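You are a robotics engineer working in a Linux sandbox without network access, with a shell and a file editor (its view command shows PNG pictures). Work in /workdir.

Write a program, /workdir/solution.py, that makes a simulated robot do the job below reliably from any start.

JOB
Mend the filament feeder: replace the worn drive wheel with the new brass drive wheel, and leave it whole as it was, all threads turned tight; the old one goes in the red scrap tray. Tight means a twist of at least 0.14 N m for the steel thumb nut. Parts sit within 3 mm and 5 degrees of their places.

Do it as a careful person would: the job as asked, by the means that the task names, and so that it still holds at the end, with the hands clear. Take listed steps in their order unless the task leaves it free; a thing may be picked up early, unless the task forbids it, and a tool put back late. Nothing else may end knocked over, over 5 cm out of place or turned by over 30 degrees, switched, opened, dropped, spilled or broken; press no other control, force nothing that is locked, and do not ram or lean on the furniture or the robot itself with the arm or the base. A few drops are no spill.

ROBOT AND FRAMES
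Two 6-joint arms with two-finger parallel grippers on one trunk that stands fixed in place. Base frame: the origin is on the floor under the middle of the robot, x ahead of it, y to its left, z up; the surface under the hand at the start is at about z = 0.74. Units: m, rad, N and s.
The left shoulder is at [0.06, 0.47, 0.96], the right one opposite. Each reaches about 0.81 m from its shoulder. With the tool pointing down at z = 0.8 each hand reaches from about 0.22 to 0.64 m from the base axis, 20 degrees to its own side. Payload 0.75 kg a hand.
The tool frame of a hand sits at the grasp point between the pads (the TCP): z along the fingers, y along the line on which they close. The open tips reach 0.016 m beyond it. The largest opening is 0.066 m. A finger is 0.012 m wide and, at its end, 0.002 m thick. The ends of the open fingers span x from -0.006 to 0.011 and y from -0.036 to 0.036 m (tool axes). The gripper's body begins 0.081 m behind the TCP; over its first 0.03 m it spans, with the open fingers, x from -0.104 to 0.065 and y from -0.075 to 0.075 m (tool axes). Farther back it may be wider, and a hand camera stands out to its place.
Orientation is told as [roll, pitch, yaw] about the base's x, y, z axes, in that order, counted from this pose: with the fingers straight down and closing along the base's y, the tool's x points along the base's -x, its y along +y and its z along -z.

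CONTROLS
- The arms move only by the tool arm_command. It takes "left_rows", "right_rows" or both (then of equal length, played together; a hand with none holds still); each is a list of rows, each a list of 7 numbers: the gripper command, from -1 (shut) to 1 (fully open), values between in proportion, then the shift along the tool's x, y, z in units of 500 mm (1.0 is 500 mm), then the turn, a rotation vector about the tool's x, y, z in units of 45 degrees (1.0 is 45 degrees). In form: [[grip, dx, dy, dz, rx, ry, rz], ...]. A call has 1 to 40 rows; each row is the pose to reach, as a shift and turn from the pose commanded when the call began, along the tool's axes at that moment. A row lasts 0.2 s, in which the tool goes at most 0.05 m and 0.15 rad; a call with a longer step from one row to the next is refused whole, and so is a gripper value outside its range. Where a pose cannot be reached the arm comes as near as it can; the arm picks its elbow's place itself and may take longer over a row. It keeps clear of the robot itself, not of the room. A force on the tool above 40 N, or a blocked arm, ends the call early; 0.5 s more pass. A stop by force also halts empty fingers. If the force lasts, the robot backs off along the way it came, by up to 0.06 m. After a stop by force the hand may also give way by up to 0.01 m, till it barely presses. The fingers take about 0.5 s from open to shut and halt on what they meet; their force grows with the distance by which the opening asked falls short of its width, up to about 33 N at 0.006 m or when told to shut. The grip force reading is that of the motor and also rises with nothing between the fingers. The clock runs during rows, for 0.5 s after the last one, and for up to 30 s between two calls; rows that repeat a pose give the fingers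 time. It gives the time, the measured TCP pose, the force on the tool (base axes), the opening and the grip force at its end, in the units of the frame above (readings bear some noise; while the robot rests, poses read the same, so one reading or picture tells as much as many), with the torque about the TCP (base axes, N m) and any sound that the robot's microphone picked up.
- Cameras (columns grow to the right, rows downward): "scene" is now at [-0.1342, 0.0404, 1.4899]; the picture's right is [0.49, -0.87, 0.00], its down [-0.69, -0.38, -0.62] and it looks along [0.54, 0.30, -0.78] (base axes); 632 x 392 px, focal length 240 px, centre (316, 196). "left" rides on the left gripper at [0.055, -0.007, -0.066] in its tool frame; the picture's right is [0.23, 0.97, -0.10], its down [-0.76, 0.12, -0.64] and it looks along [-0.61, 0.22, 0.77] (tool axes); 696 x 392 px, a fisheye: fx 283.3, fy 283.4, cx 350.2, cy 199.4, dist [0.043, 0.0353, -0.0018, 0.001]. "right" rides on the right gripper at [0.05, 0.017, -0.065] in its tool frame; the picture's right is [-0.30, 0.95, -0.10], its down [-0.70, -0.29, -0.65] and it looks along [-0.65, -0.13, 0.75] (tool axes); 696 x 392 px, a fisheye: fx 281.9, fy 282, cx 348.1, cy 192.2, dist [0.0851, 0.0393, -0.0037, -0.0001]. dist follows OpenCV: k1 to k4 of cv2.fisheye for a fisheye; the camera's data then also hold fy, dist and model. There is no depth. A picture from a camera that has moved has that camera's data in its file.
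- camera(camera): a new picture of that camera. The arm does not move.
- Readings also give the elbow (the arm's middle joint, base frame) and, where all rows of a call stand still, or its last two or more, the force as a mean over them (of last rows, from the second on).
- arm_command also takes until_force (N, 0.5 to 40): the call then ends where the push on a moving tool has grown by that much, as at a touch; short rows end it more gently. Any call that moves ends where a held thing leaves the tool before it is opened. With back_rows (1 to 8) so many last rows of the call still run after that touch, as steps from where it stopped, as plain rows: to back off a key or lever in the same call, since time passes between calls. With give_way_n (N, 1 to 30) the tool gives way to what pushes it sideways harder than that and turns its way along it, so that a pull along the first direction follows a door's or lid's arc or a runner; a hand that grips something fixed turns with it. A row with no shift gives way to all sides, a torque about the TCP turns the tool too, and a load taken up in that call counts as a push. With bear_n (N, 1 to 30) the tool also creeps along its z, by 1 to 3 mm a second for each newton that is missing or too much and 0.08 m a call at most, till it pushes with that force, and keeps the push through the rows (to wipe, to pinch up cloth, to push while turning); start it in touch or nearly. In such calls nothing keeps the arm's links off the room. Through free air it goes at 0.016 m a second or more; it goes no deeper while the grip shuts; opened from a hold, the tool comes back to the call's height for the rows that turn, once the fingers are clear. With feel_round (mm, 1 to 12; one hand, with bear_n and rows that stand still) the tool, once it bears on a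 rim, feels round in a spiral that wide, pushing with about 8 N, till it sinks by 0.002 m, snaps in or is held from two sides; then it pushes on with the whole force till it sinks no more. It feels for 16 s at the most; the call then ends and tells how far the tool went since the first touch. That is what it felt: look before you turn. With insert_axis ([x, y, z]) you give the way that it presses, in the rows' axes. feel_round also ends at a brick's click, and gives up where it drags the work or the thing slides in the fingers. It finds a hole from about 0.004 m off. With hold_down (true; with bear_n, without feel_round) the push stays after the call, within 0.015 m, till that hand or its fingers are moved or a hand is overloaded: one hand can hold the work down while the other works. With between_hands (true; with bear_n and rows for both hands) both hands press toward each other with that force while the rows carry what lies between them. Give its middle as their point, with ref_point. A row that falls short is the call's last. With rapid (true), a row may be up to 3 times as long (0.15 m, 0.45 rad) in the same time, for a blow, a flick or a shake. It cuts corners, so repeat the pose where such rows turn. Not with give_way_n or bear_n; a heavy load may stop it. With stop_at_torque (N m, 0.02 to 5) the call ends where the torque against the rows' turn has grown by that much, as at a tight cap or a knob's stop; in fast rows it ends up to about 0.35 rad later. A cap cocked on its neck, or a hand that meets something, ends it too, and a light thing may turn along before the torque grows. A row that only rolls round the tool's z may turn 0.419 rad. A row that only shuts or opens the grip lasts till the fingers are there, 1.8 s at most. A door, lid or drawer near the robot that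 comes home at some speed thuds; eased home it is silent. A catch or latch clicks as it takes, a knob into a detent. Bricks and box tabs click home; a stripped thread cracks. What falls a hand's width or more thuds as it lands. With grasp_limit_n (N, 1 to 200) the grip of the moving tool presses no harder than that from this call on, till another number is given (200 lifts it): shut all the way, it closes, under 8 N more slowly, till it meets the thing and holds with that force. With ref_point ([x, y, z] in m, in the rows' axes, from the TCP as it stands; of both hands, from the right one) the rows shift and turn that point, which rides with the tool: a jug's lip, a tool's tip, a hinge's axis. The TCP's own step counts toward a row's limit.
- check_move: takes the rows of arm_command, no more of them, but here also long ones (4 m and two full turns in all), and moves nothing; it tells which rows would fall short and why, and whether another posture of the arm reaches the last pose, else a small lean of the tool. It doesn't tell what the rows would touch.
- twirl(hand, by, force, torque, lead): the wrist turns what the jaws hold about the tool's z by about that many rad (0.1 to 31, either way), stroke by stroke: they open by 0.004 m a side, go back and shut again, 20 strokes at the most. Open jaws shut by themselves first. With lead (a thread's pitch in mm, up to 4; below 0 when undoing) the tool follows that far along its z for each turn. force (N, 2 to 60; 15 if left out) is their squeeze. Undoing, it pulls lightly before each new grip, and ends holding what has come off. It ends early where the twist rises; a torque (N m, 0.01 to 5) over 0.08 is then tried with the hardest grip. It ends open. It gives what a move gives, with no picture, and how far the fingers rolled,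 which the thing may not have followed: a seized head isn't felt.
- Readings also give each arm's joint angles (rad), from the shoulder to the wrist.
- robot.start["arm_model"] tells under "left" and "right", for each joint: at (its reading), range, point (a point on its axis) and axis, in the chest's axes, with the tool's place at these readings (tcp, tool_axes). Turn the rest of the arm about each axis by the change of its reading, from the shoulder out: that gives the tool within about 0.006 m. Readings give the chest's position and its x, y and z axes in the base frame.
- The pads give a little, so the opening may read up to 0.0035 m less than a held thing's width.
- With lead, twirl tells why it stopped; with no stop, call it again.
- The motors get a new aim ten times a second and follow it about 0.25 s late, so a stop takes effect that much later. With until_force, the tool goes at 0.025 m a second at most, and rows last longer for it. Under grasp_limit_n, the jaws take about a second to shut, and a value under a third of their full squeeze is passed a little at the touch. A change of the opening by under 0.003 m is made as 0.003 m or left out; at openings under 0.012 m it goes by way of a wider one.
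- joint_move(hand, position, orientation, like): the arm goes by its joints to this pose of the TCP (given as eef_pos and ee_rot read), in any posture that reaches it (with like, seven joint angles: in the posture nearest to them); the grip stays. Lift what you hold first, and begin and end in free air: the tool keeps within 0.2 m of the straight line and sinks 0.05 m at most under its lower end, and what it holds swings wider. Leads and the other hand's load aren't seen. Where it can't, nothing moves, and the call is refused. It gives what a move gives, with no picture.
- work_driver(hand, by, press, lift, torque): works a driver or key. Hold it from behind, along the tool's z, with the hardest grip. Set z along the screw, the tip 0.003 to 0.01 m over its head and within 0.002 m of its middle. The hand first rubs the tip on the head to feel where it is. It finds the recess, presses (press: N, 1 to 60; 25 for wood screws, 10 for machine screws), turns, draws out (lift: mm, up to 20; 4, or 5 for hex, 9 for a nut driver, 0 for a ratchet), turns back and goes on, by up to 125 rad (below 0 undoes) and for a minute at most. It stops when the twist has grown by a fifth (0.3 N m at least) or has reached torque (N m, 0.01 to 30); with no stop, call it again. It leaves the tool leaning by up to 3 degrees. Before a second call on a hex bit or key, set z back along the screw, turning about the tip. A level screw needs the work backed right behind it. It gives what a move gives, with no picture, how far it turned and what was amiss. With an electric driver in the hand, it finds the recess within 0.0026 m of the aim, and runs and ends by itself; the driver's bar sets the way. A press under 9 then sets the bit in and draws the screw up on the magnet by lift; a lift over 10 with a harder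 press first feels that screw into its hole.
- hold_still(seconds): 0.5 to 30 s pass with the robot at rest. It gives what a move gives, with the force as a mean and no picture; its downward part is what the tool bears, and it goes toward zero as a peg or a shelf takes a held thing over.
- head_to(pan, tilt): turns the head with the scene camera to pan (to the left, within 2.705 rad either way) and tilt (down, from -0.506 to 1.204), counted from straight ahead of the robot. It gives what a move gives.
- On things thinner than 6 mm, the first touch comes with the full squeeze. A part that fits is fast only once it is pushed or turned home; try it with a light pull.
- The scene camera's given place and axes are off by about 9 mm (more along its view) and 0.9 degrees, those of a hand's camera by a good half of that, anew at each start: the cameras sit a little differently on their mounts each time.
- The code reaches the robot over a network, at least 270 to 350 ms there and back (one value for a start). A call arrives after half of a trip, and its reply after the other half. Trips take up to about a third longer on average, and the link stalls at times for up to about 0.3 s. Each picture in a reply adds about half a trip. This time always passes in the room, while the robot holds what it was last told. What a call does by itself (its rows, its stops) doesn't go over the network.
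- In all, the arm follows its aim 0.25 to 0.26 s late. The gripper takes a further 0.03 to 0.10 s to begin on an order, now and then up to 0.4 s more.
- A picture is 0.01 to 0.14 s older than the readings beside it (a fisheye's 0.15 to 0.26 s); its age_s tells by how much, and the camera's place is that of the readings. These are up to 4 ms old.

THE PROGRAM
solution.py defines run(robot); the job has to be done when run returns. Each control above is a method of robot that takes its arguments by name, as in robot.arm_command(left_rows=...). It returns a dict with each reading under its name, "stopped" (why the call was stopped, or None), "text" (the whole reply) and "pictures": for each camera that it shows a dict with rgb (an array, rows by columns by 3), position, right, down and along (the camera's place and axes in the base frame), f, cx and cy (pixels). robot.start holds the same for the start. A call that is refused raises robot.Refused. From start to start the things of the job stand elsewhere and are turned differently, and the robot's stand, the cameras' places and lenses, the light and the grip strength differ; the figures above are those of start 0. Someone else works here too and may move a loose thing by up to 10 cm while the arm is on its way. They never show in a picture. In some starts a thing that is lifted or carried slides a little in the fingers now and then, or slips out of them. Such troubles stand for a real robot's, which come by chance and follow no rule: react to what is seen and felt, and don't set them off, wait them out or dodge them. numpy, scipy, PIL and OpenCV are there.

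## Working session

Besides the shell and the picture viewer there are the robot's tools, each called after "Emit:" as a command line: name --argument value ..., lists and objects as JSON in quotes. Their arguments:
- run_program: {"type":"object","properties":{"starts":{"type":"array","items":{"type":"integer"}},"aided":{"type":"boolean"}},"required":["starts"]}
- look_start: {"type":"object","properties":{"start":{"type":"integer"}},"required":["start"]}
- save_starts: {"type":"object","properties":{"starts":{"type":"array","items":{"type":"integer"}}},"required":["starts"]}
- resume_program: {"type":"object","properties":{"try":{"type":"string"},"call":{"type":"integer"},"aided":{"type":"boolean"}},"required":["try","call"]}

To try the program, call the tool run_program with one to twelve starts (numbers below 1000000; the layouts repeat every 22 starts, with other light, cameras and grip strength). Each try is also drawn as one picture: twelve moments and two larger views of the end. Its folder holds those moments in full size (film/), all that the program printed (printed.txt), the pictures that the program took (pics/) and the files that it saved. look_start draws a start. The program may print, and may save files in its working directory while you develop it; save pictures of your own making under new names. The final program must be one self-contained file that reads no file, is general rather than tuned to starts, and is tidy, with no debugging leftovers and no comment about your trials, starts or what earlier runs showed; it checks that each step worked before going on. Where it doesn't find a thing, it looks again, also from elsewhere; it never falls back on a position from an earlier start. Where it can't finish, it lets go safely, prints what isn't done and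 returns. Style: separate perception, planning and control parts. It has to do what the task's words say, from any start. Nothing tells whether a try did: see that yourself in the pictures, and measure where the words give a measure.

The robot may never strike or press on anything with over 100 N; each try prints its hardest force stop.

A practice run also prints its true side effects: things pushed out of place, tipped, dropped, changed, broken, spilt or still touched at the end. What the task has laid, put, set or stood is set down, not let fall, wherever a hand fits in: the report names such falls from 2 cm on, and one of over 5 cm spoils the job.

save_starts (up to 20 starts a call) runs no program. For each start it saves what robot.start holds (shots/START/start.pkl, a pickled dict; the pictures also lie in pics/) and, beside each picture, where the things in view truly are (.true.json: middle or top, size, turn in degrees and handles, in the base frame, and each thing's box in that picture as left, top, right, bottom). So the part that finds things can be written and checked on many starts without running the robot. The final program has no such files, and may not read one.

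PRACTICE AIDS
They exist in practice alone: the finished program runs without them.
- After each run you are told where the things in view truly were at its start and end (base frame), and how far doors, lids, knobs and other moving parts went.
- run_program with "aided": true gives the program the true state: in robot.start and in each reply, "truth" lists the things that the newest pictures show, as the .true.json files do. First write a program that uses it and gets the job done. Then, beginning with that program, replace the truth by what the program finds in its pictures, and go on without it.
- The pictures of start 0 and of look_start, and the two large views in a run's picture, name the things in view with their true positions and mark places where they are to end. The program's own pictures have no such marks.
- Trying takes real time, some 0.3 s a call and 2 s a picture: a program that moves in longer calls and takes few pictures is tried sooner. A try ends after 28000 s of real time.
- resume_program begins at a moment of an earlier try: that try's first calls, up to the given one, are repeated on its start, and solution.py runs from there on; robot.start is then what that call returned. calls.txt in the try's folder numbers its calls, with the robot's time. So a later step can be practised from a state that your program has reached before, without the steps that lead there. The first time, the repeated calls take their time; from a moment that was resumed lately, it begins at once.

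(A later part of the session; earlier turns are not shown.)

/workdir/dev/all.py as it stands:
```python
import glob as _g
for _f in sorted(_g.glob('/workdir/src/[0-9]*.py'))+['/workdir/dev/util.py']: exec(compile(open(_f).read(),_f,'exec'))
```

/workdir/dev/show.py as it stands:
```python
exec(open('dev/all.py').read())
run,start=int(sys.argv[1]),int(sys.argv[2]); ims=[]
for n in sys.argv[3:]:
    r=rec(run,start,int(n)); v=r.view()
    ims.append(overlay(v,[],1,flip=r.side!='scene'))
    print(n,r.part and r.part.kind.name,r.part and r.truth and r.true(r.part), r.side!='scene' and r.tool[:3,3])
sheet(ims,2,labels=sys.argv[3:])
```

View /workdir/runs/042_start2003/film.png

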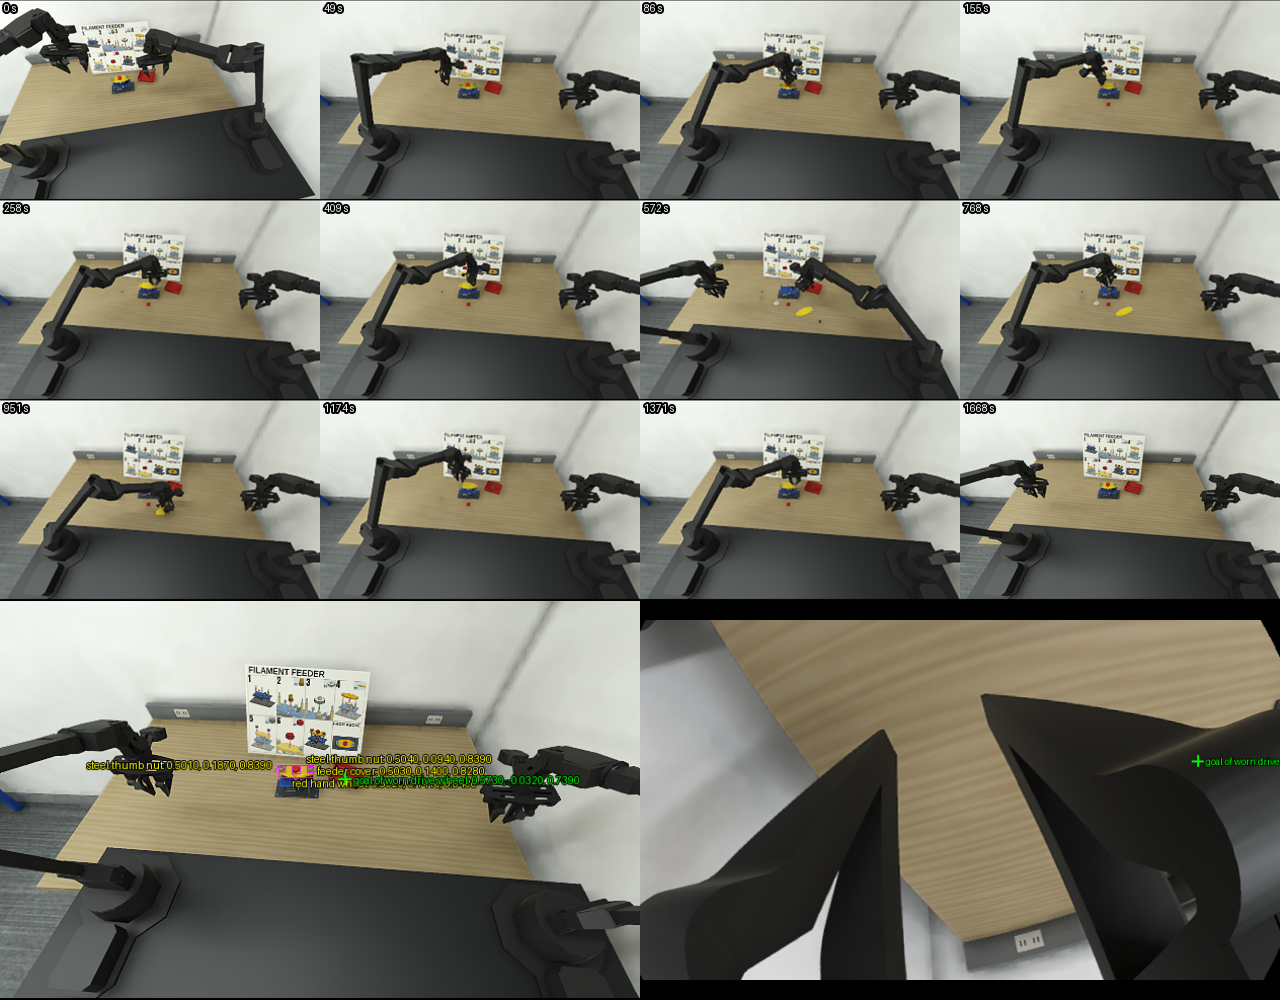

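```bash
cd /workdir && awk '/STEP scrap/,/STEP install \[.white/' runs/042_start2003/log.txt | grep -v "travel\|feeder \[\|settle" | cut -c1-170 | tail -58; echo ------; awk '/STEP install \[.red/,0' runs/042_start2028/log.txt | grep -v "travel\|feeder \[\|press" | cut -c1-170 | head -70
```

```text
  look 45 left call 306 t 711  true [492. 134. 802.] tilt 78
  on seat brass drive wheel [ 0.07 -0.01  1.63] sup 0.02 n 1 e 0.17 lean 0.00 roll 0.83
  look 46 left call 308 t 713  true [492. 134. 802.] tilt 78
  on seat brass drive wheel [-0.02 -0.    0.99] sup 0.05 n 2 e 0.19 lean 0.00 roll 0.83
MISHAP the brass drive wheel is not on its pin call 308 
STEP install ['brass drive wheel'] call 310
  look 47 left call 313 t 720  true [492. 134. 802.] tilt 78
  on seat brass drive wheel [ 0.11 -0.08 13.1 ] sup 0.10 n 5 e 0.30 lean 0.00 roll 0.83
  look 48 left call 315 t 723  true [492. 134. 802.] tilt 78
  on seat brass drive wheel [-0.14  0.03 -0.2 ] sup 0.05 n 2 e 0.17 lean 0.00 roll 0.83
  look 49 scene call 317 t 729 
  maybe [[392.0, -8.0, 736.0], [323.0, 50.0, 736.0], [377.0, 49.0, 736.0]]
  look 50 left call 320 t 736  true [492. 134. 802.] tilt 78
    cand 
  look 51 left call 322 t 739  true [492. 134. 802.] tilt 78
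    cand [381. -18. 746.] t99 s0.40/12 e1.07 | [365. -17. 746.] t99 s0.26/10 e1.01 | [357.   3. 746.] t99 s0.25/12 e1.00
  look 52 left call 324 t 743  true [492. 134. 802.] tilt 78
    cand [344.  25. 746.] t99 s0.31/10 e1.03 | [334.  53. 746.] t99 s0.27/10 e0.99 | [338.  36. 736.] t0 s0.22/11 e0.97
  look 53 left call 326 t 749  true [492. 134. 802.] tilt 78
  maybe [[488.0, 132.0, 788.0], [489.0, 138.0, 796.0]]
  look 54 left call 328 t 753  true [492. 134. 802.] tilt 78
    cand [484. 125. 798.] t99 s0.90/27 e1.38 | [498. 141. 798.] t99 s0.56/19 e1.14 | [489. 140. 806.] t99 s0.48/21 e0.97
  look 55 left call 330 t 759  true [492. 134. 802.] tilt 78
    cand [497. 143. 806.] t99 s0.85/34 e1.49 | [503. 142. 798.] t99 s0.67/18 e1.29 | [493. 138. 810.] t180 s0.48/27 e1.15
  fetch loose tilt 1.72 lean 0.70
  look 56 left call 333 t 768  true [492. 134. 802.] tilt 78
    cand *[499. 140. 806.] t99 s0.81/39 e1.68 | [499. 140. 806.] t99 s0.83/39 e1.56 | [486. 125. 806.] t99 s0.58/38 e1.29
  fetch loose tilt 1.72 lean 0.70
  look 57 left call 335 t 772  true [492. 134. 802.] tilt 78
    cand *[499. 140. 806.] t99 s0.74/35 e1.57 | [499. 140. 806.] t99 s0.81/38 e1.50 | [499. 140. 806.] t99 s0.74/35 e1.44
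  closing brass drive wheel [-1.03  0.23 -1.96] lean 0.15 roll -1.36 slack 41
  gripped brass drive wheel gap 16.0 [-0.77 -0.08 -1.2 ]
  fetch hand tilt 1.72 lean 0.70
  look 58 left call 344 t 793  true [476. 288. 773.] tilt 78
  hold [ -2.1   0.3   6.2   1.  358.   -9.6] [1.4  1.09 1.46 1.96 1.98 1.95] SLID
  look 59 left call 345 t 793 
  down [-0.78 -0.44 -0.14] [-1.6  0.4  7.2]
  fetch loose tilt 1.72 lean 0.70
  look 60 left call 352 t 812  true [473. 287. 744.] tilt 99
    cand *[478. 281. 746.] t99 s0.99/90 e2.13 | [478. 281. 746.] t99 s0.99/88 e2.02 | [478. 281. 746.] t99 s0.98/89 e2.01
  closing brass drive wheel [ 0.51  0.27 -0.19] lean 0.70 roll 2.48 slack 260
  gripped brass drive wheel gap 16.0 [ 0.06  0.1  -0.33]
  look 61 left call 361 t 835  true [484. 278. 779.] tilt 19
  hold [ 1.2 -0.1 -0.2 -3.5  8.4 -6.9] [2.23 2.01 2.03 2.05 1.8  0.98] 
  look 62 left call 362 t 835 
  down [-1.02  0.51 -0.18] [-8.1  1.3  5.5]
  fetch loose tilt 0.00 lean 0.00
  look 63 left call 368 t 851  true [489. 282. 746.] tilt 0
    cand *[489. 283. 736.] t0 s0.96/74 e2.08 | [489. 283. 736.] t0 s0.97/75 e1.97 | [486. 283. 758.] t180 s0.54/43 e1.32
  closing brass drive wheel [ 0.48 -0.14 -0.59] lean 0.00 roll 0.05 slack 127
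  gripped brass drive wheel gap 12.1 [ 0.7   0.37 -0.58]
  look 64 left call 375 t 866  true [502. 145. 864.] tilt 0
  hold [ 0.6  0.1 -0.2 -3.  -2.6  0.1] [2.08 1.4  1.71 1.91 1.94 1.89] 
  thread (-1, 0) [-0.16  0.47 -8.95] [-6.1  3.  -0.3] lean 0.00 slack 45
  seated [0.39 0.34 0.11] [ 2.6 -1.7 10.4]
  look 65 left call 388 t 891  true [503. 144. 798.] tilt 0
  on seat brass drive wheel [0.66 0.17 1.17] sup 0.68 n 30 e 1.27 lean 0.00 roll 0.83
STEP install ['white gear'] call 388
------
STEP install ['red hand wheel'] call 503
  fetch loose tilt 0.00 lean 0.00
  look 57 left call 506 t 1057  true [430. 359. 740.] tilt 0
    cand *[430. 359. 734.] t0 s0.91/70 e1.86 | [430. 359. 734.] t0 s0.92/71 e1.75 | [430. 360. 747.] t180 s0.70/67 e1.53
  settle 1 True [ 1.6 -0.5  1.7] [-3. -7.  3.]
  settle 0 True [ 0.4 -0.2  1. ] [-3. -5.  1.]
  closing red hand wheel [-0.37  0.14 -0.99] lean 0.00 roll -0.04 slack 209
  gripped red hand wheel gap 25.9 [-0.37  0.19 -0.99]
  look 58 left call 512 t 1071  true [487. 174. 854.] tilt 0
  hold [   0.4   -0.4    5.1  -15.7 -329.1    0.4] [1.01 1.69 1.66 1.66 1.61 1.26] SLID
  look 59 left call 514 t 1078  true [487. 171. 860.] tilt 18
  hold [ 0.   0.1 -0.1 -2.4 -3.1 -1.5] [1.83 1.51 1.65 1.64 1.65 1.64] 
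  settle 2 True [ 0.3  0.2 -0.1] [ 8. -5. -1.]
  thread (-1, 0) [-1.06 -0.39 -1.44] [-5.   4.2  9.1] lean 0.34 slack 51
  look 60 left call 520 t 1089  true [488. 173. 861.] tilt 19
  hold [-0.1 -0.   0.  -2.1 -2.6 -1.8] [1.8  1.51 1.65 1.68 1.64 1.66] 
  settle 2 True [0.  0.2 0.4] [-1. -1.  2.]
  thread (-2, 0) [-0.66 -0.33 -1.4 ] [-8.1  5.9  9.4] lean 0.34 slack 52
  look 61 left call 526 t 1099  true [487. 172. 860.] tilt 18
  hold [-0.2  0.1 -0.  -3.  -3.7 -2.1] [1.89 1.5  1.64 1.67 1.64 1.63] 
  settle 4 True [ 0.  -0.3  0.4] [-1. -2. -4.]
  thread (-1, 1.3) [1.38 0.55 3.08] [-8.2  5.6 12.2] lean 0.35 slack 50
  look 62 left call 534 t 1113  true [487. 173. 860.] tilt 18
  hold [-0.   0.  -0.  -3.  -3.9 -2. ] [1.85 1.53 1.65 1.67 1.65 1.64] 
  settle 6 True [-0.2 -0.   1. ] [-5. -0.  2.]
  thread (-1, -1.3) [-0.69 -0.7  -1.84] [-8.5  6.2  7.7] lean 0.35 slack 49
  look 63 left call 544 t 1131  true [489. 172. 862.] tilt 18
  hold [-0.   0.  -0.  -2.  -6.4 -1.3] [1.84 1.53 1.66 1.67 1.65 1.64] 
  settle 5 True [-0.4  0.   0.7] [4. 1. 0.]
  thread (0.3, 0) [ 1.29 -0.82  2.44] [-6.1  4.2 11. ] lean 0.36 slack 47
  look 64 left call 553 t 1146  true [489. 171. 859.] tilt 19
  hold [-0.1 -0.  -0.  -2.  -4.  -1.3] [1.83 1.5  1.65 1.65 1.65 1.64] 
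  settle 3 True [-0.   0.  -0.7] [ 3.  1. -5.]
  thread (-2, 1.3) [-1.27  2.34  3.05] [-6.2  3.7 11.8] lean 0.36 slack 49
  look 65 left call 560 t 1158  true [487. 173. 860.] tilt 19
  hold [-0.1  0.   0.  -1.8 -4.9 -1. ] [1.82 1.54 1.64 1.64 1.62 1.63] 
  settle 1 True [ 0.3  0.2 -0.7] [-3. -0. -1.]
  thread (-2, -1.3) [-1.05 -0.47 -1.8 ] [-5.7  4.7  7.5] lean 0.37 slack 48
  look 66 left call 565 t 1168  true [488. 173. 863.] tilt 19
  hold [-0.1  0.  -0.  -1.9 -3.6 -1. ] [1.84 1.49 1.55 1.61 1.66 1.63] 
  settle 3 True [ 0.3 -0.1 -0.6] [ 1. -4. -3.]
  thread (-3.2, 0) [-1.37  0.93  2.76] [-8.4  4.7 12.7] lean 0.37 slack 49
  look 67 left call 572 t 1180  true [487. 173. 860.] tilt 19
  hold [ 0.  -0.  -0.  -2.5 -4.6 -0.2] [1.82 1.57 1.54 1.63 1.66 1.63] 
  settle 1 True [0.3 0.1 0.1] [1. 0. 2.]
  thread (1.5, 0) [ 1.65 -1.26  2.77] [-9.6  7.1 12. ] lean 0.38 slack 44
  look 68 left call 577 t 1195  true [429. 361. 768.] tilt 19
  hold [ 0.7 -0.1  0.4 -0.9  4.2  0.4] [1.76 1.59 1.46 1.58 1.6  1.63] 
  look 69 left call 578 t 1195 
  settle 0 True [ 2.  -2.1 -7.2] [ -8. -10.   2.]
  down [-1.45  2.35  6.89] [-11.7   4.3  22.9]
MISHAP the red hand wheel does not go onto its pin call 582 
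STEP install ['red hand wheel'] call 586
  fetch loose tilt 0.00 lean 0.00
  look 70 left call 589 t 1217  true [427. 362. 740.] tilt 0
    cand *[427. 363. 734.] t0 s0.90/70 e1.84 | [427. 363. 734.] t0 s0.90/69 e1.72 | [426. 363. 747.] t180 s0.73/71 e1.56
  settle 1 True [ 0.6  0.7 -1.5] [-1.  1.  3.]
  settle 4 True [ 0.4 -0.3  0.9] [-3. -3.  2.]
  closing red hand wheel [-0.39  0.23 -0.94] lean 0.00 roll -0.03 slack 213
  gripped red hand wheel gap 26.6 [ 0.49  0.07 -0.95]
  look 71 left call 599 t 1238  true [487. 174. 863.] tilt 0
  hold [ 0.2  0.  -0.7 -0.9 -4.4  0.2] [1.79 1.63 1.64 1.67 1.62 1.56] 
  settle 6 False [-0.7  0.5 -0.5] [  0.  10. -10.]
  thread (-1, 0) [-0.15  0.14 -6.61] [-5.   3.2  3.4] lean 0.01 slack 67
  seated [ 0.39 -0.02  1.11] [ 2.4 -1.1 11.1]
  look 72 left call 612 t 1259  true [488. 173. 842.] tilt 0
  on seat red hand wheel [0.03 0.09 1.5 ] sup 0.93 n 78 e 1.75 lean 0.00 roll 0.11
  settle 0 True [ 0.3 -0.3  1.8] [5. 5. 0.]
  TEXT heard: snap call 621
  look 73 left call 625 t 1277  true [488. 173. 841.] tilt 0
```

```bash
cd /workdir && awk '/STEP scrap/,/look 45/' runs/042_start2003/log.txt | grep -v "travel\|feeder \[" | cut -c1-170 | tail -48; python dev/show.py 42 2003 38 41 43 45; cat dev/slips.py | head -30
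```

```text
  view [(np.float64(0.97), 212), (np.float64(0.97), 212)]
  site right k 0.958 [ 501.9  143.8  736.2 -152.4] b [ 30.   8. -19. -58.  30.  26.] M [ -4.2   1.2   5.9  -5.5 -11.8  -7.5] res [ 0.1  0.6 -0.   0.3 -0.9 -0.3] sup 0.97
  look 35 right call 244 t 576  true [300. -78. 746.] tilt 0
    cand *[301. -75. 736.] t0 s1.00/59 e1.92 | [301. -75. 736.] t0 s1.00/58 e1.79 | [300. -82. 746.] t99 s0.77/36 e1.35
  settle 2 True [-0.5  0.5 -1.6] [ 5. -1. -3.]
  settle 0 True [ 0.4  0.3 -0.2] [-2. -1. -4.]
  closing worn drive wheel [-0.36 -0.27  0.23] lean 0.50 roll -1.59 slack 224
  gripped worn drive wheel gap 12.5 [0.23 0.62 0.75]
  look 36 right call 251 t 592  true [580. -26. 798.] tilt 1
  hold [ -0.1  -0.2   0.6   1.2 -16.9  -0.4] [2.15 1.37 1.93 1.96 1.96 1.96] 
  tray 0.39 [-4.  0.  0.  0.  0.  0.]
  settle 1 True [ 0.2  0.1 -3.2] [ 1.  1. -1.]
  down [-0.26  0.56 -0.04] [-7.8 -6.3  2.6]
  look 37 right call 257 t 603  true [574. -25. 750.] tilt 0
    cand *[574. -26. 740.] t0 s0.97/72 e2.08 | [574. -26. 740.] t0 s1.00/75 e1.98 | [568. -29. 750.] t99 s0.47/40 e1.27
  tray 0.63 [2. 0. 0. 0. 0. 0.]
STEP install ['brass drive wheel'] call 257
  fetch loose tilt 0.00 lean 0.00
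  look 38 left call 260 t 615  true [582. 145. 746.] tilt 0
    cand *[581. 145. 736.] t0 s0.96/69 e2.06 | [581. 145. 736.] t0 s0.95/69 e1.93 | [579. 144. 758.] t180 s0.56/41 e1.36
  settle 0 True [ 0.   0.2 -0. ] [ 2. -3. -1.]
  settle 1 True [-0.  -0.3 -0.9] [-0. -0. -0.]
  closing brass drive wheel [0.04 0.35 0.88] lean 0.32 roll -0.95 slack 26
  gripped brass drive wheel gap 12.5 [-0.11  0.31  1.35]
  look 39 left call 266 t 632  true [501. 143. 861.] tilt 13
  hold [ 0.5 -0.8  0.4  1.7 -5.7  0.3] [1.48 1.35 1.39 1.37 1.17 0.95] 
  settle 5 True [ 0.4 -0.  -0.3] [-2. -5.  2.]
  thread (-1, 0) [ 2.37 -1.67  2.07] [-6.1  4.9  9.7] lean 0.11 slack 63
  look 40 left call 275 t 648  true [500. 144. 864.] tilt 12
  hold [  -5.9    1.8    3.2  -31.5 -159.5   -2.1] [1.54 1.57 1.6  1.56 1.56 1.14] SLID
  look 41 left call 277 t 651  true [501. 141. 868.] tilt 14
  hold [-0.   0.  -0.  -3.4  2.1 -0.7] [1.67 1.16 1.49 1.53 1.42 1.38] 
  settle 1 True [0.1 0.4 0. ] [ 1. -0. -2.]
  thread (-2, 0) [ 1.7  -0.32 -1.52] [-3.1  2.2  5.6] lean 0.27 slack 76
  look 42 left call 282 t 660  true [500. 143. 868.] tilt 13
  hold [-0.1  0.2  0.  -5.  -2.8 -1.3] [1.71 1.21 1.53 1.67 1.56 1.2 ] 
  settle 3 True [-0.1  0.2  0.1] [ 0. -1. -3.]
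  thread (-1, 1.3) [ 1.83  0.48 -2.03] [-6.6  4.3  6.9] lean 0.27 slack 76
  look 43 left call 289 t 672  true [500. 141. 867.] tilt 12
  hold [ -0.4   0.1   0.1  -3.5 -16.1  -1.5] [1.66 1.18 1.62 1.64 1.48 1.56] 
  settle 2 True [-0.5  0.   2. ] [2. 2. 3.]
  thread (-1, -1.3) [ 0.35 -1.34 -1.58] [-2.9  2.4  5.3] lean 0.29 slack 78
  look 44 left call 295 t 682  true [500. 142. 868.] tilt 12
  hold [ -0.2   1.4   1.1 -46.7  22.5 -15.3] [1.64 1.13 1.6  1.7  1.55 1.45] SLID
  settle 4 True [-0.3 -0.2  0.3] [-0.  2. -2.]
  thread (0.3, 0) [ 2.1  -1.02 -3.14] [-4.7  2.5  3.8] lean 0.28 slack 84
  seated [ -9.29 -19.26   1.1 ] [-0.6 -5.6  3.3]
  look 45 left call 306 t 711  true [492. 134. 802.] tilt 78
38 brass drive wheel [(array([581.86, 144.75, 746.04]), 0)] [581.49 149.48 798.87]
41 brass drive wheel [(array([500.9 , 140.82, 868.04]), 14)] [502.52 147.71 889.51]
43 brass drive wheel [(array([499.9 , 140.81, 867.04]), 12)] [501.47 147.39 889.19]
45 brass drive wheel [(array([491.98, 133.72, 802.04]), 78)] [503.44 141.8  883.51]
import glob,re,sys,numpy as np
for f in sorted(sum([glob.glob('runs/%s_start*/log.txt'%g) for g in sys.argv[1:]],[])):
    L=open(f).read().splitlines(); W=[l for l in L if l.startswith('TRUE')]
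    W=np.array(re.search(r'\[(.*?)\]',W[0]).group(1).split(),float) if W else np.zeros(3); step=''
    for i,l in enumerate(L):
        if l.startswith('STEP'): step=l[5:].split(' call')[0]
        if l.startswith('MISHAP') and ('left the tool' in l or 'slipped' in l):
            t=''
            for m in L[i+1:i+120]:
                if m.startswith('  look') and 'true' in m:
                    t=' | '.join('%s t%s'%((np.array(a.split(),float)-W).round().astype(int),b) for a,b in re.findall(r'true \[(.*?)\] tilt (\d+)',m)); break
            print(f[5:-8],step,re.search(r'row \d+|slipped',l).group(0),t)
```

View /tmp/m.png

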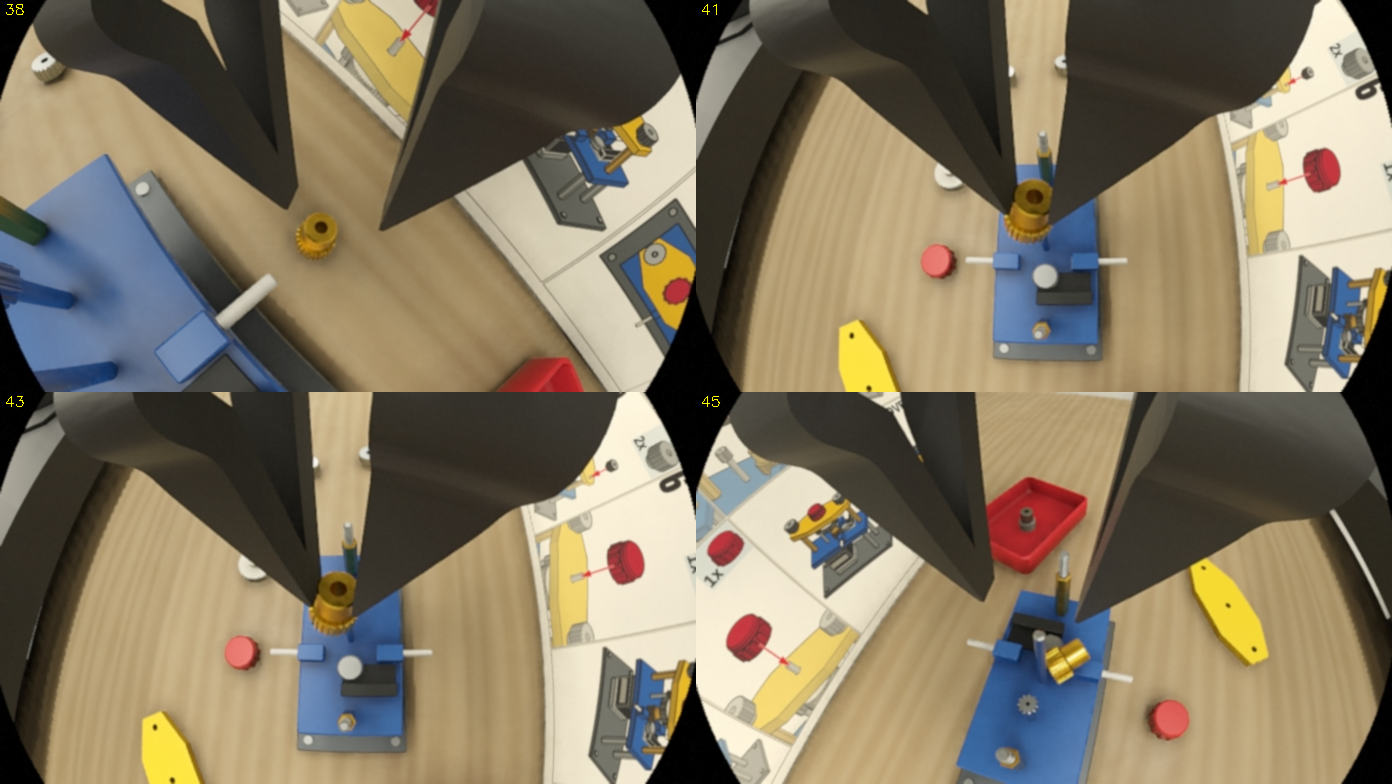

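```bash
cd /workdir && ls && wc -l src/* && cat final.sh mk.sh && cat dev/ed.py && cmp solution.py final_v3.py && echo same
```

```text
__pycache__
dev
final.sh
final_v1.py
final_v2.py
final_v3.py
mk.sh
pics
runs
shots
solution.py
src
start0
tab.py
   177 src/10_geometry.py
   137 src/15_models.py
   223 src/20_vision.py
   338 src/30_finders.py
    83 src/40_calibration.py
   354 src/50_bench.py
   204 src/60_arm.py
   214 src/70_hand.py
   220 src/75_fitter.py
   341 src/80_job.py
  2291 total
#!/bin/bash
# final build: no logging
cd /workdir; cat src/[0-9]*.py | grep -v '  #dev$' > solution.py; python -m py_compile solution.py && python dev/lint.py solution.py
#!/bin/bash
# usage: mk.sh [extra.py]   development build with logging
cd /workdir; cat src/[0-9]*.py dev/lib.py "$@" > solution.py; python -m py_compile solution.py
def sub(path, old, new, count=1):
    s=open(path).read()
    assert old in s, (path, old[:60])
    open(path,'w').write(s.replace(old,new,count))
def between(path,a,b,new):
    s=open(path).read(); i=s.index(a); j=s.index(b,i) if b else len(s)
    open(path,'w').write(s[:i]+new+s[j:])
G,M,V,F,C,B,A,H,T,J=['/workdir/src/'+n+'.py' for n in '10_geometry 15_models 20_vision 30_finders 40_calibration 50_bench 60_arm 70_hand 75_fitter 80_job'.split()]
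same
```

```bash
cd /workdir && grep -n "class \|def " src/7* src/8* src/6*
```

```text
src/70_hand.py:7:class Hand:
src/70_hand.py:12:    def __init__(self, robot, side, bench):
src/70_hand.py:18:    def own_screens(self, without=None):
src/70_hand.py:24:    def look(self, without=None):
src/70_hand.py:31:    def see_fingers(self):
src/70_hand.py:36:    def fit_feeder(self, view, pose, shift, turn, reach, without=None):
src/70_hand.py:40:    def see_feeder(self, view):
src/70_hand.py:46:    def see_hold(self, view):
src/70_hand.py:57:    def room(self, gap, without=None, loaded=False):
src/70_hand.py:64:    def grasp_at(self, part, pose, holds=None, lift=HOVER, spin_freely=False):
src/70_hand.py:71:    def vantage(self, target, height):
src/70_hand.py:84:    def travel(self, goal):
src/70_hand.py:94:    def feels(self, part):
src/70_hand.py:98:    def check_held(self):
src/70_hand.py:102:    def open_for(self, part):
src/70_hand.py:105:    def shut_on(self, part, pose):
src/70_hand.py:115:    def close_on(self, part, tool, hold):
src/70_hand.py:127:    def let_go(self, part, rise):
src/70_hand.py:134:    def rise_by(self, height):
src/70_hand.py:145:    def spot(self, part, view, point):
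src/70_hand.py:159:    def pick(self, part, grasp):
src/70_hand.py:179:    def rake(self, part, tool, shift):
src/70_hand.py:189:    def set_down(self, pose):
src/70_hand.py:202:    def park(self, poses):
src/75_fitter.py:7:class Fitter:
src/75_fitter.py:14:    def __init__(self, hand):
src/75_fitter.py:17:    def pin_length(self, part):
src/75_fitter.py:21:    def headroom(self, part):
src/75_fitter.py:24:    def grasp_for(self, part, holds=None):
src/75_fitter.py:30:    def inspect(self, part):
src/75_fitter.py:50:    def hover_over(self, part):
src/75_fitter.py:57:    def draw(self, part, pull):
src/75_fitter.py:77:    def take_off(self, part):
src/75_fitter.py:83:    def put_on(self, part):
src/75_fitter.py:116:    def press_home(self, part):
src/75_fitter.py:134:    def straddle(self, nut):
src/75_fitter.py:146:    def sweep(self, swing, start, angle, **options):
src/75_fitter.py:153:    def regrip(self, nut, swing, angle):
src/75_fitter.py:163:    def unscrew(self, nut):
src/75_fitter.py:178:    def screw_down(self, nut):
src/75_fitter.py:185:    def run_down(self, nut):
src/75_fitter.py:199:    def tighten(self, nut):
src/75_fitter.py:212:    def twist(self):
src/80_job.py:7:class Job:
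src/80_job.py:13:    def __init__(self, robot):
src/80_job.py:19:    def overview(self, gaze=GAZES[0], screens=()):
src/80_job.py:28:    def look_around(self, find):
src/80_job.py:38:    def use(self, hand):
src/80_job.py:47:    def calibrate(self, hand):
src/80_job.py:71:    def survey(self):
src/80_job.py:90:    def look_at(self, point, part, height):
src/80_job.py:102:    def wide_views(self, part):
src/80_job.py:118:    def search(self, part):
src/80_job.py:136:    def rests_for(self, part, tilt, hand, holds):
src/80_job.py:145:    def empty_hand(self):
src/80_job.py:151:    def handiest(self, part, pose, lift=Hand.HOVER):
src/80_job.py:160:    def rake_for(self, part):
src/80_job.py:170:    def take_anyhow(self, part):
src/80_job.py:183:    def fetch(self, part, hand, wanted, lift):
src/80_job.py:212:    def remove(self, part):
src/80_job.py:222:    def lay_aside(self, part):
src/80_job.py:231:    def scrap(self, part):
src/80_job.py:259:    def install(self, part):
src/80_job.py:280:    def recover(self):
src/80_job.py:296:    def attempt(self, step, *parts):
src/80_job.py:310:    def get_ready(self):
src/80_job.py:315:    def stand_clear(self):
src/80_job.py:319:    def steps(self):
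src/80_job.py:329:    def run(self):
src/80_job.py:340:def run(robot):
src/60_arm.py:7:class Mishap(Exception):
src/60_arm.py:11:def continued(last, turn):
src/60_arm.py:16:def rolls(pose, angle, step=0.4):
src/60_arm.py:22:class Arm:
src/60_arm.py:34:    def __init__(self, robot, hand):
src/60_arm.py:43:    def call(self, control, **arguments):
src/60_arm.py:49:    def take(self, reply):
src/60_arm.py:51:        def reading(name):
src/60_arm.py:65:    def pose_at(self, joints):
src/60_arm.py:69:    def pose(self):
src/60_arm.py:73:    def shoulder(self):
src/60_arm.py:77:    def is_shut(self):
src/60_arm.py:82:    def roll(self):
src/60_arm.py:85:    def joints_for(self, pose, near=None):
src/60_arm.py:89:    def slack(self, pose):
src/60_arm.py:93:    def reaches(self, pose):
src/60_arm.py:99:    def borne(self, joints):
src/60_arm.py:103:    def aim_for(self, joints, way=0.0):
src/60_arm.py:106:    def send(self, aims, **options):
src/60_arm.py:124:    def jump(self, joints):
src/60_arm.py:134:    def drive(self, path, free=True, **options):
src/60_arm.py:152:    def follow(self, poses, free=False, **options):
src/60_arm.py:158:    def slide(self, pose, step, free=False, **options):
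src/60_arm.py:162:    def trimmed(self, shift, twist, point):
src/60_arm.py:171:    def ease(self, pose, point, step):
src/60_arm.py:177:    def settle(self, pose, across=0.8, height=1.0, twist=0.03, point=PAD, tries=4):
src/60_arm.py:193:    def push(self, shift):
src/60_arm.py:197:    def relax(self):
src/60_arm.py:201:    def grip(self, opening):
```

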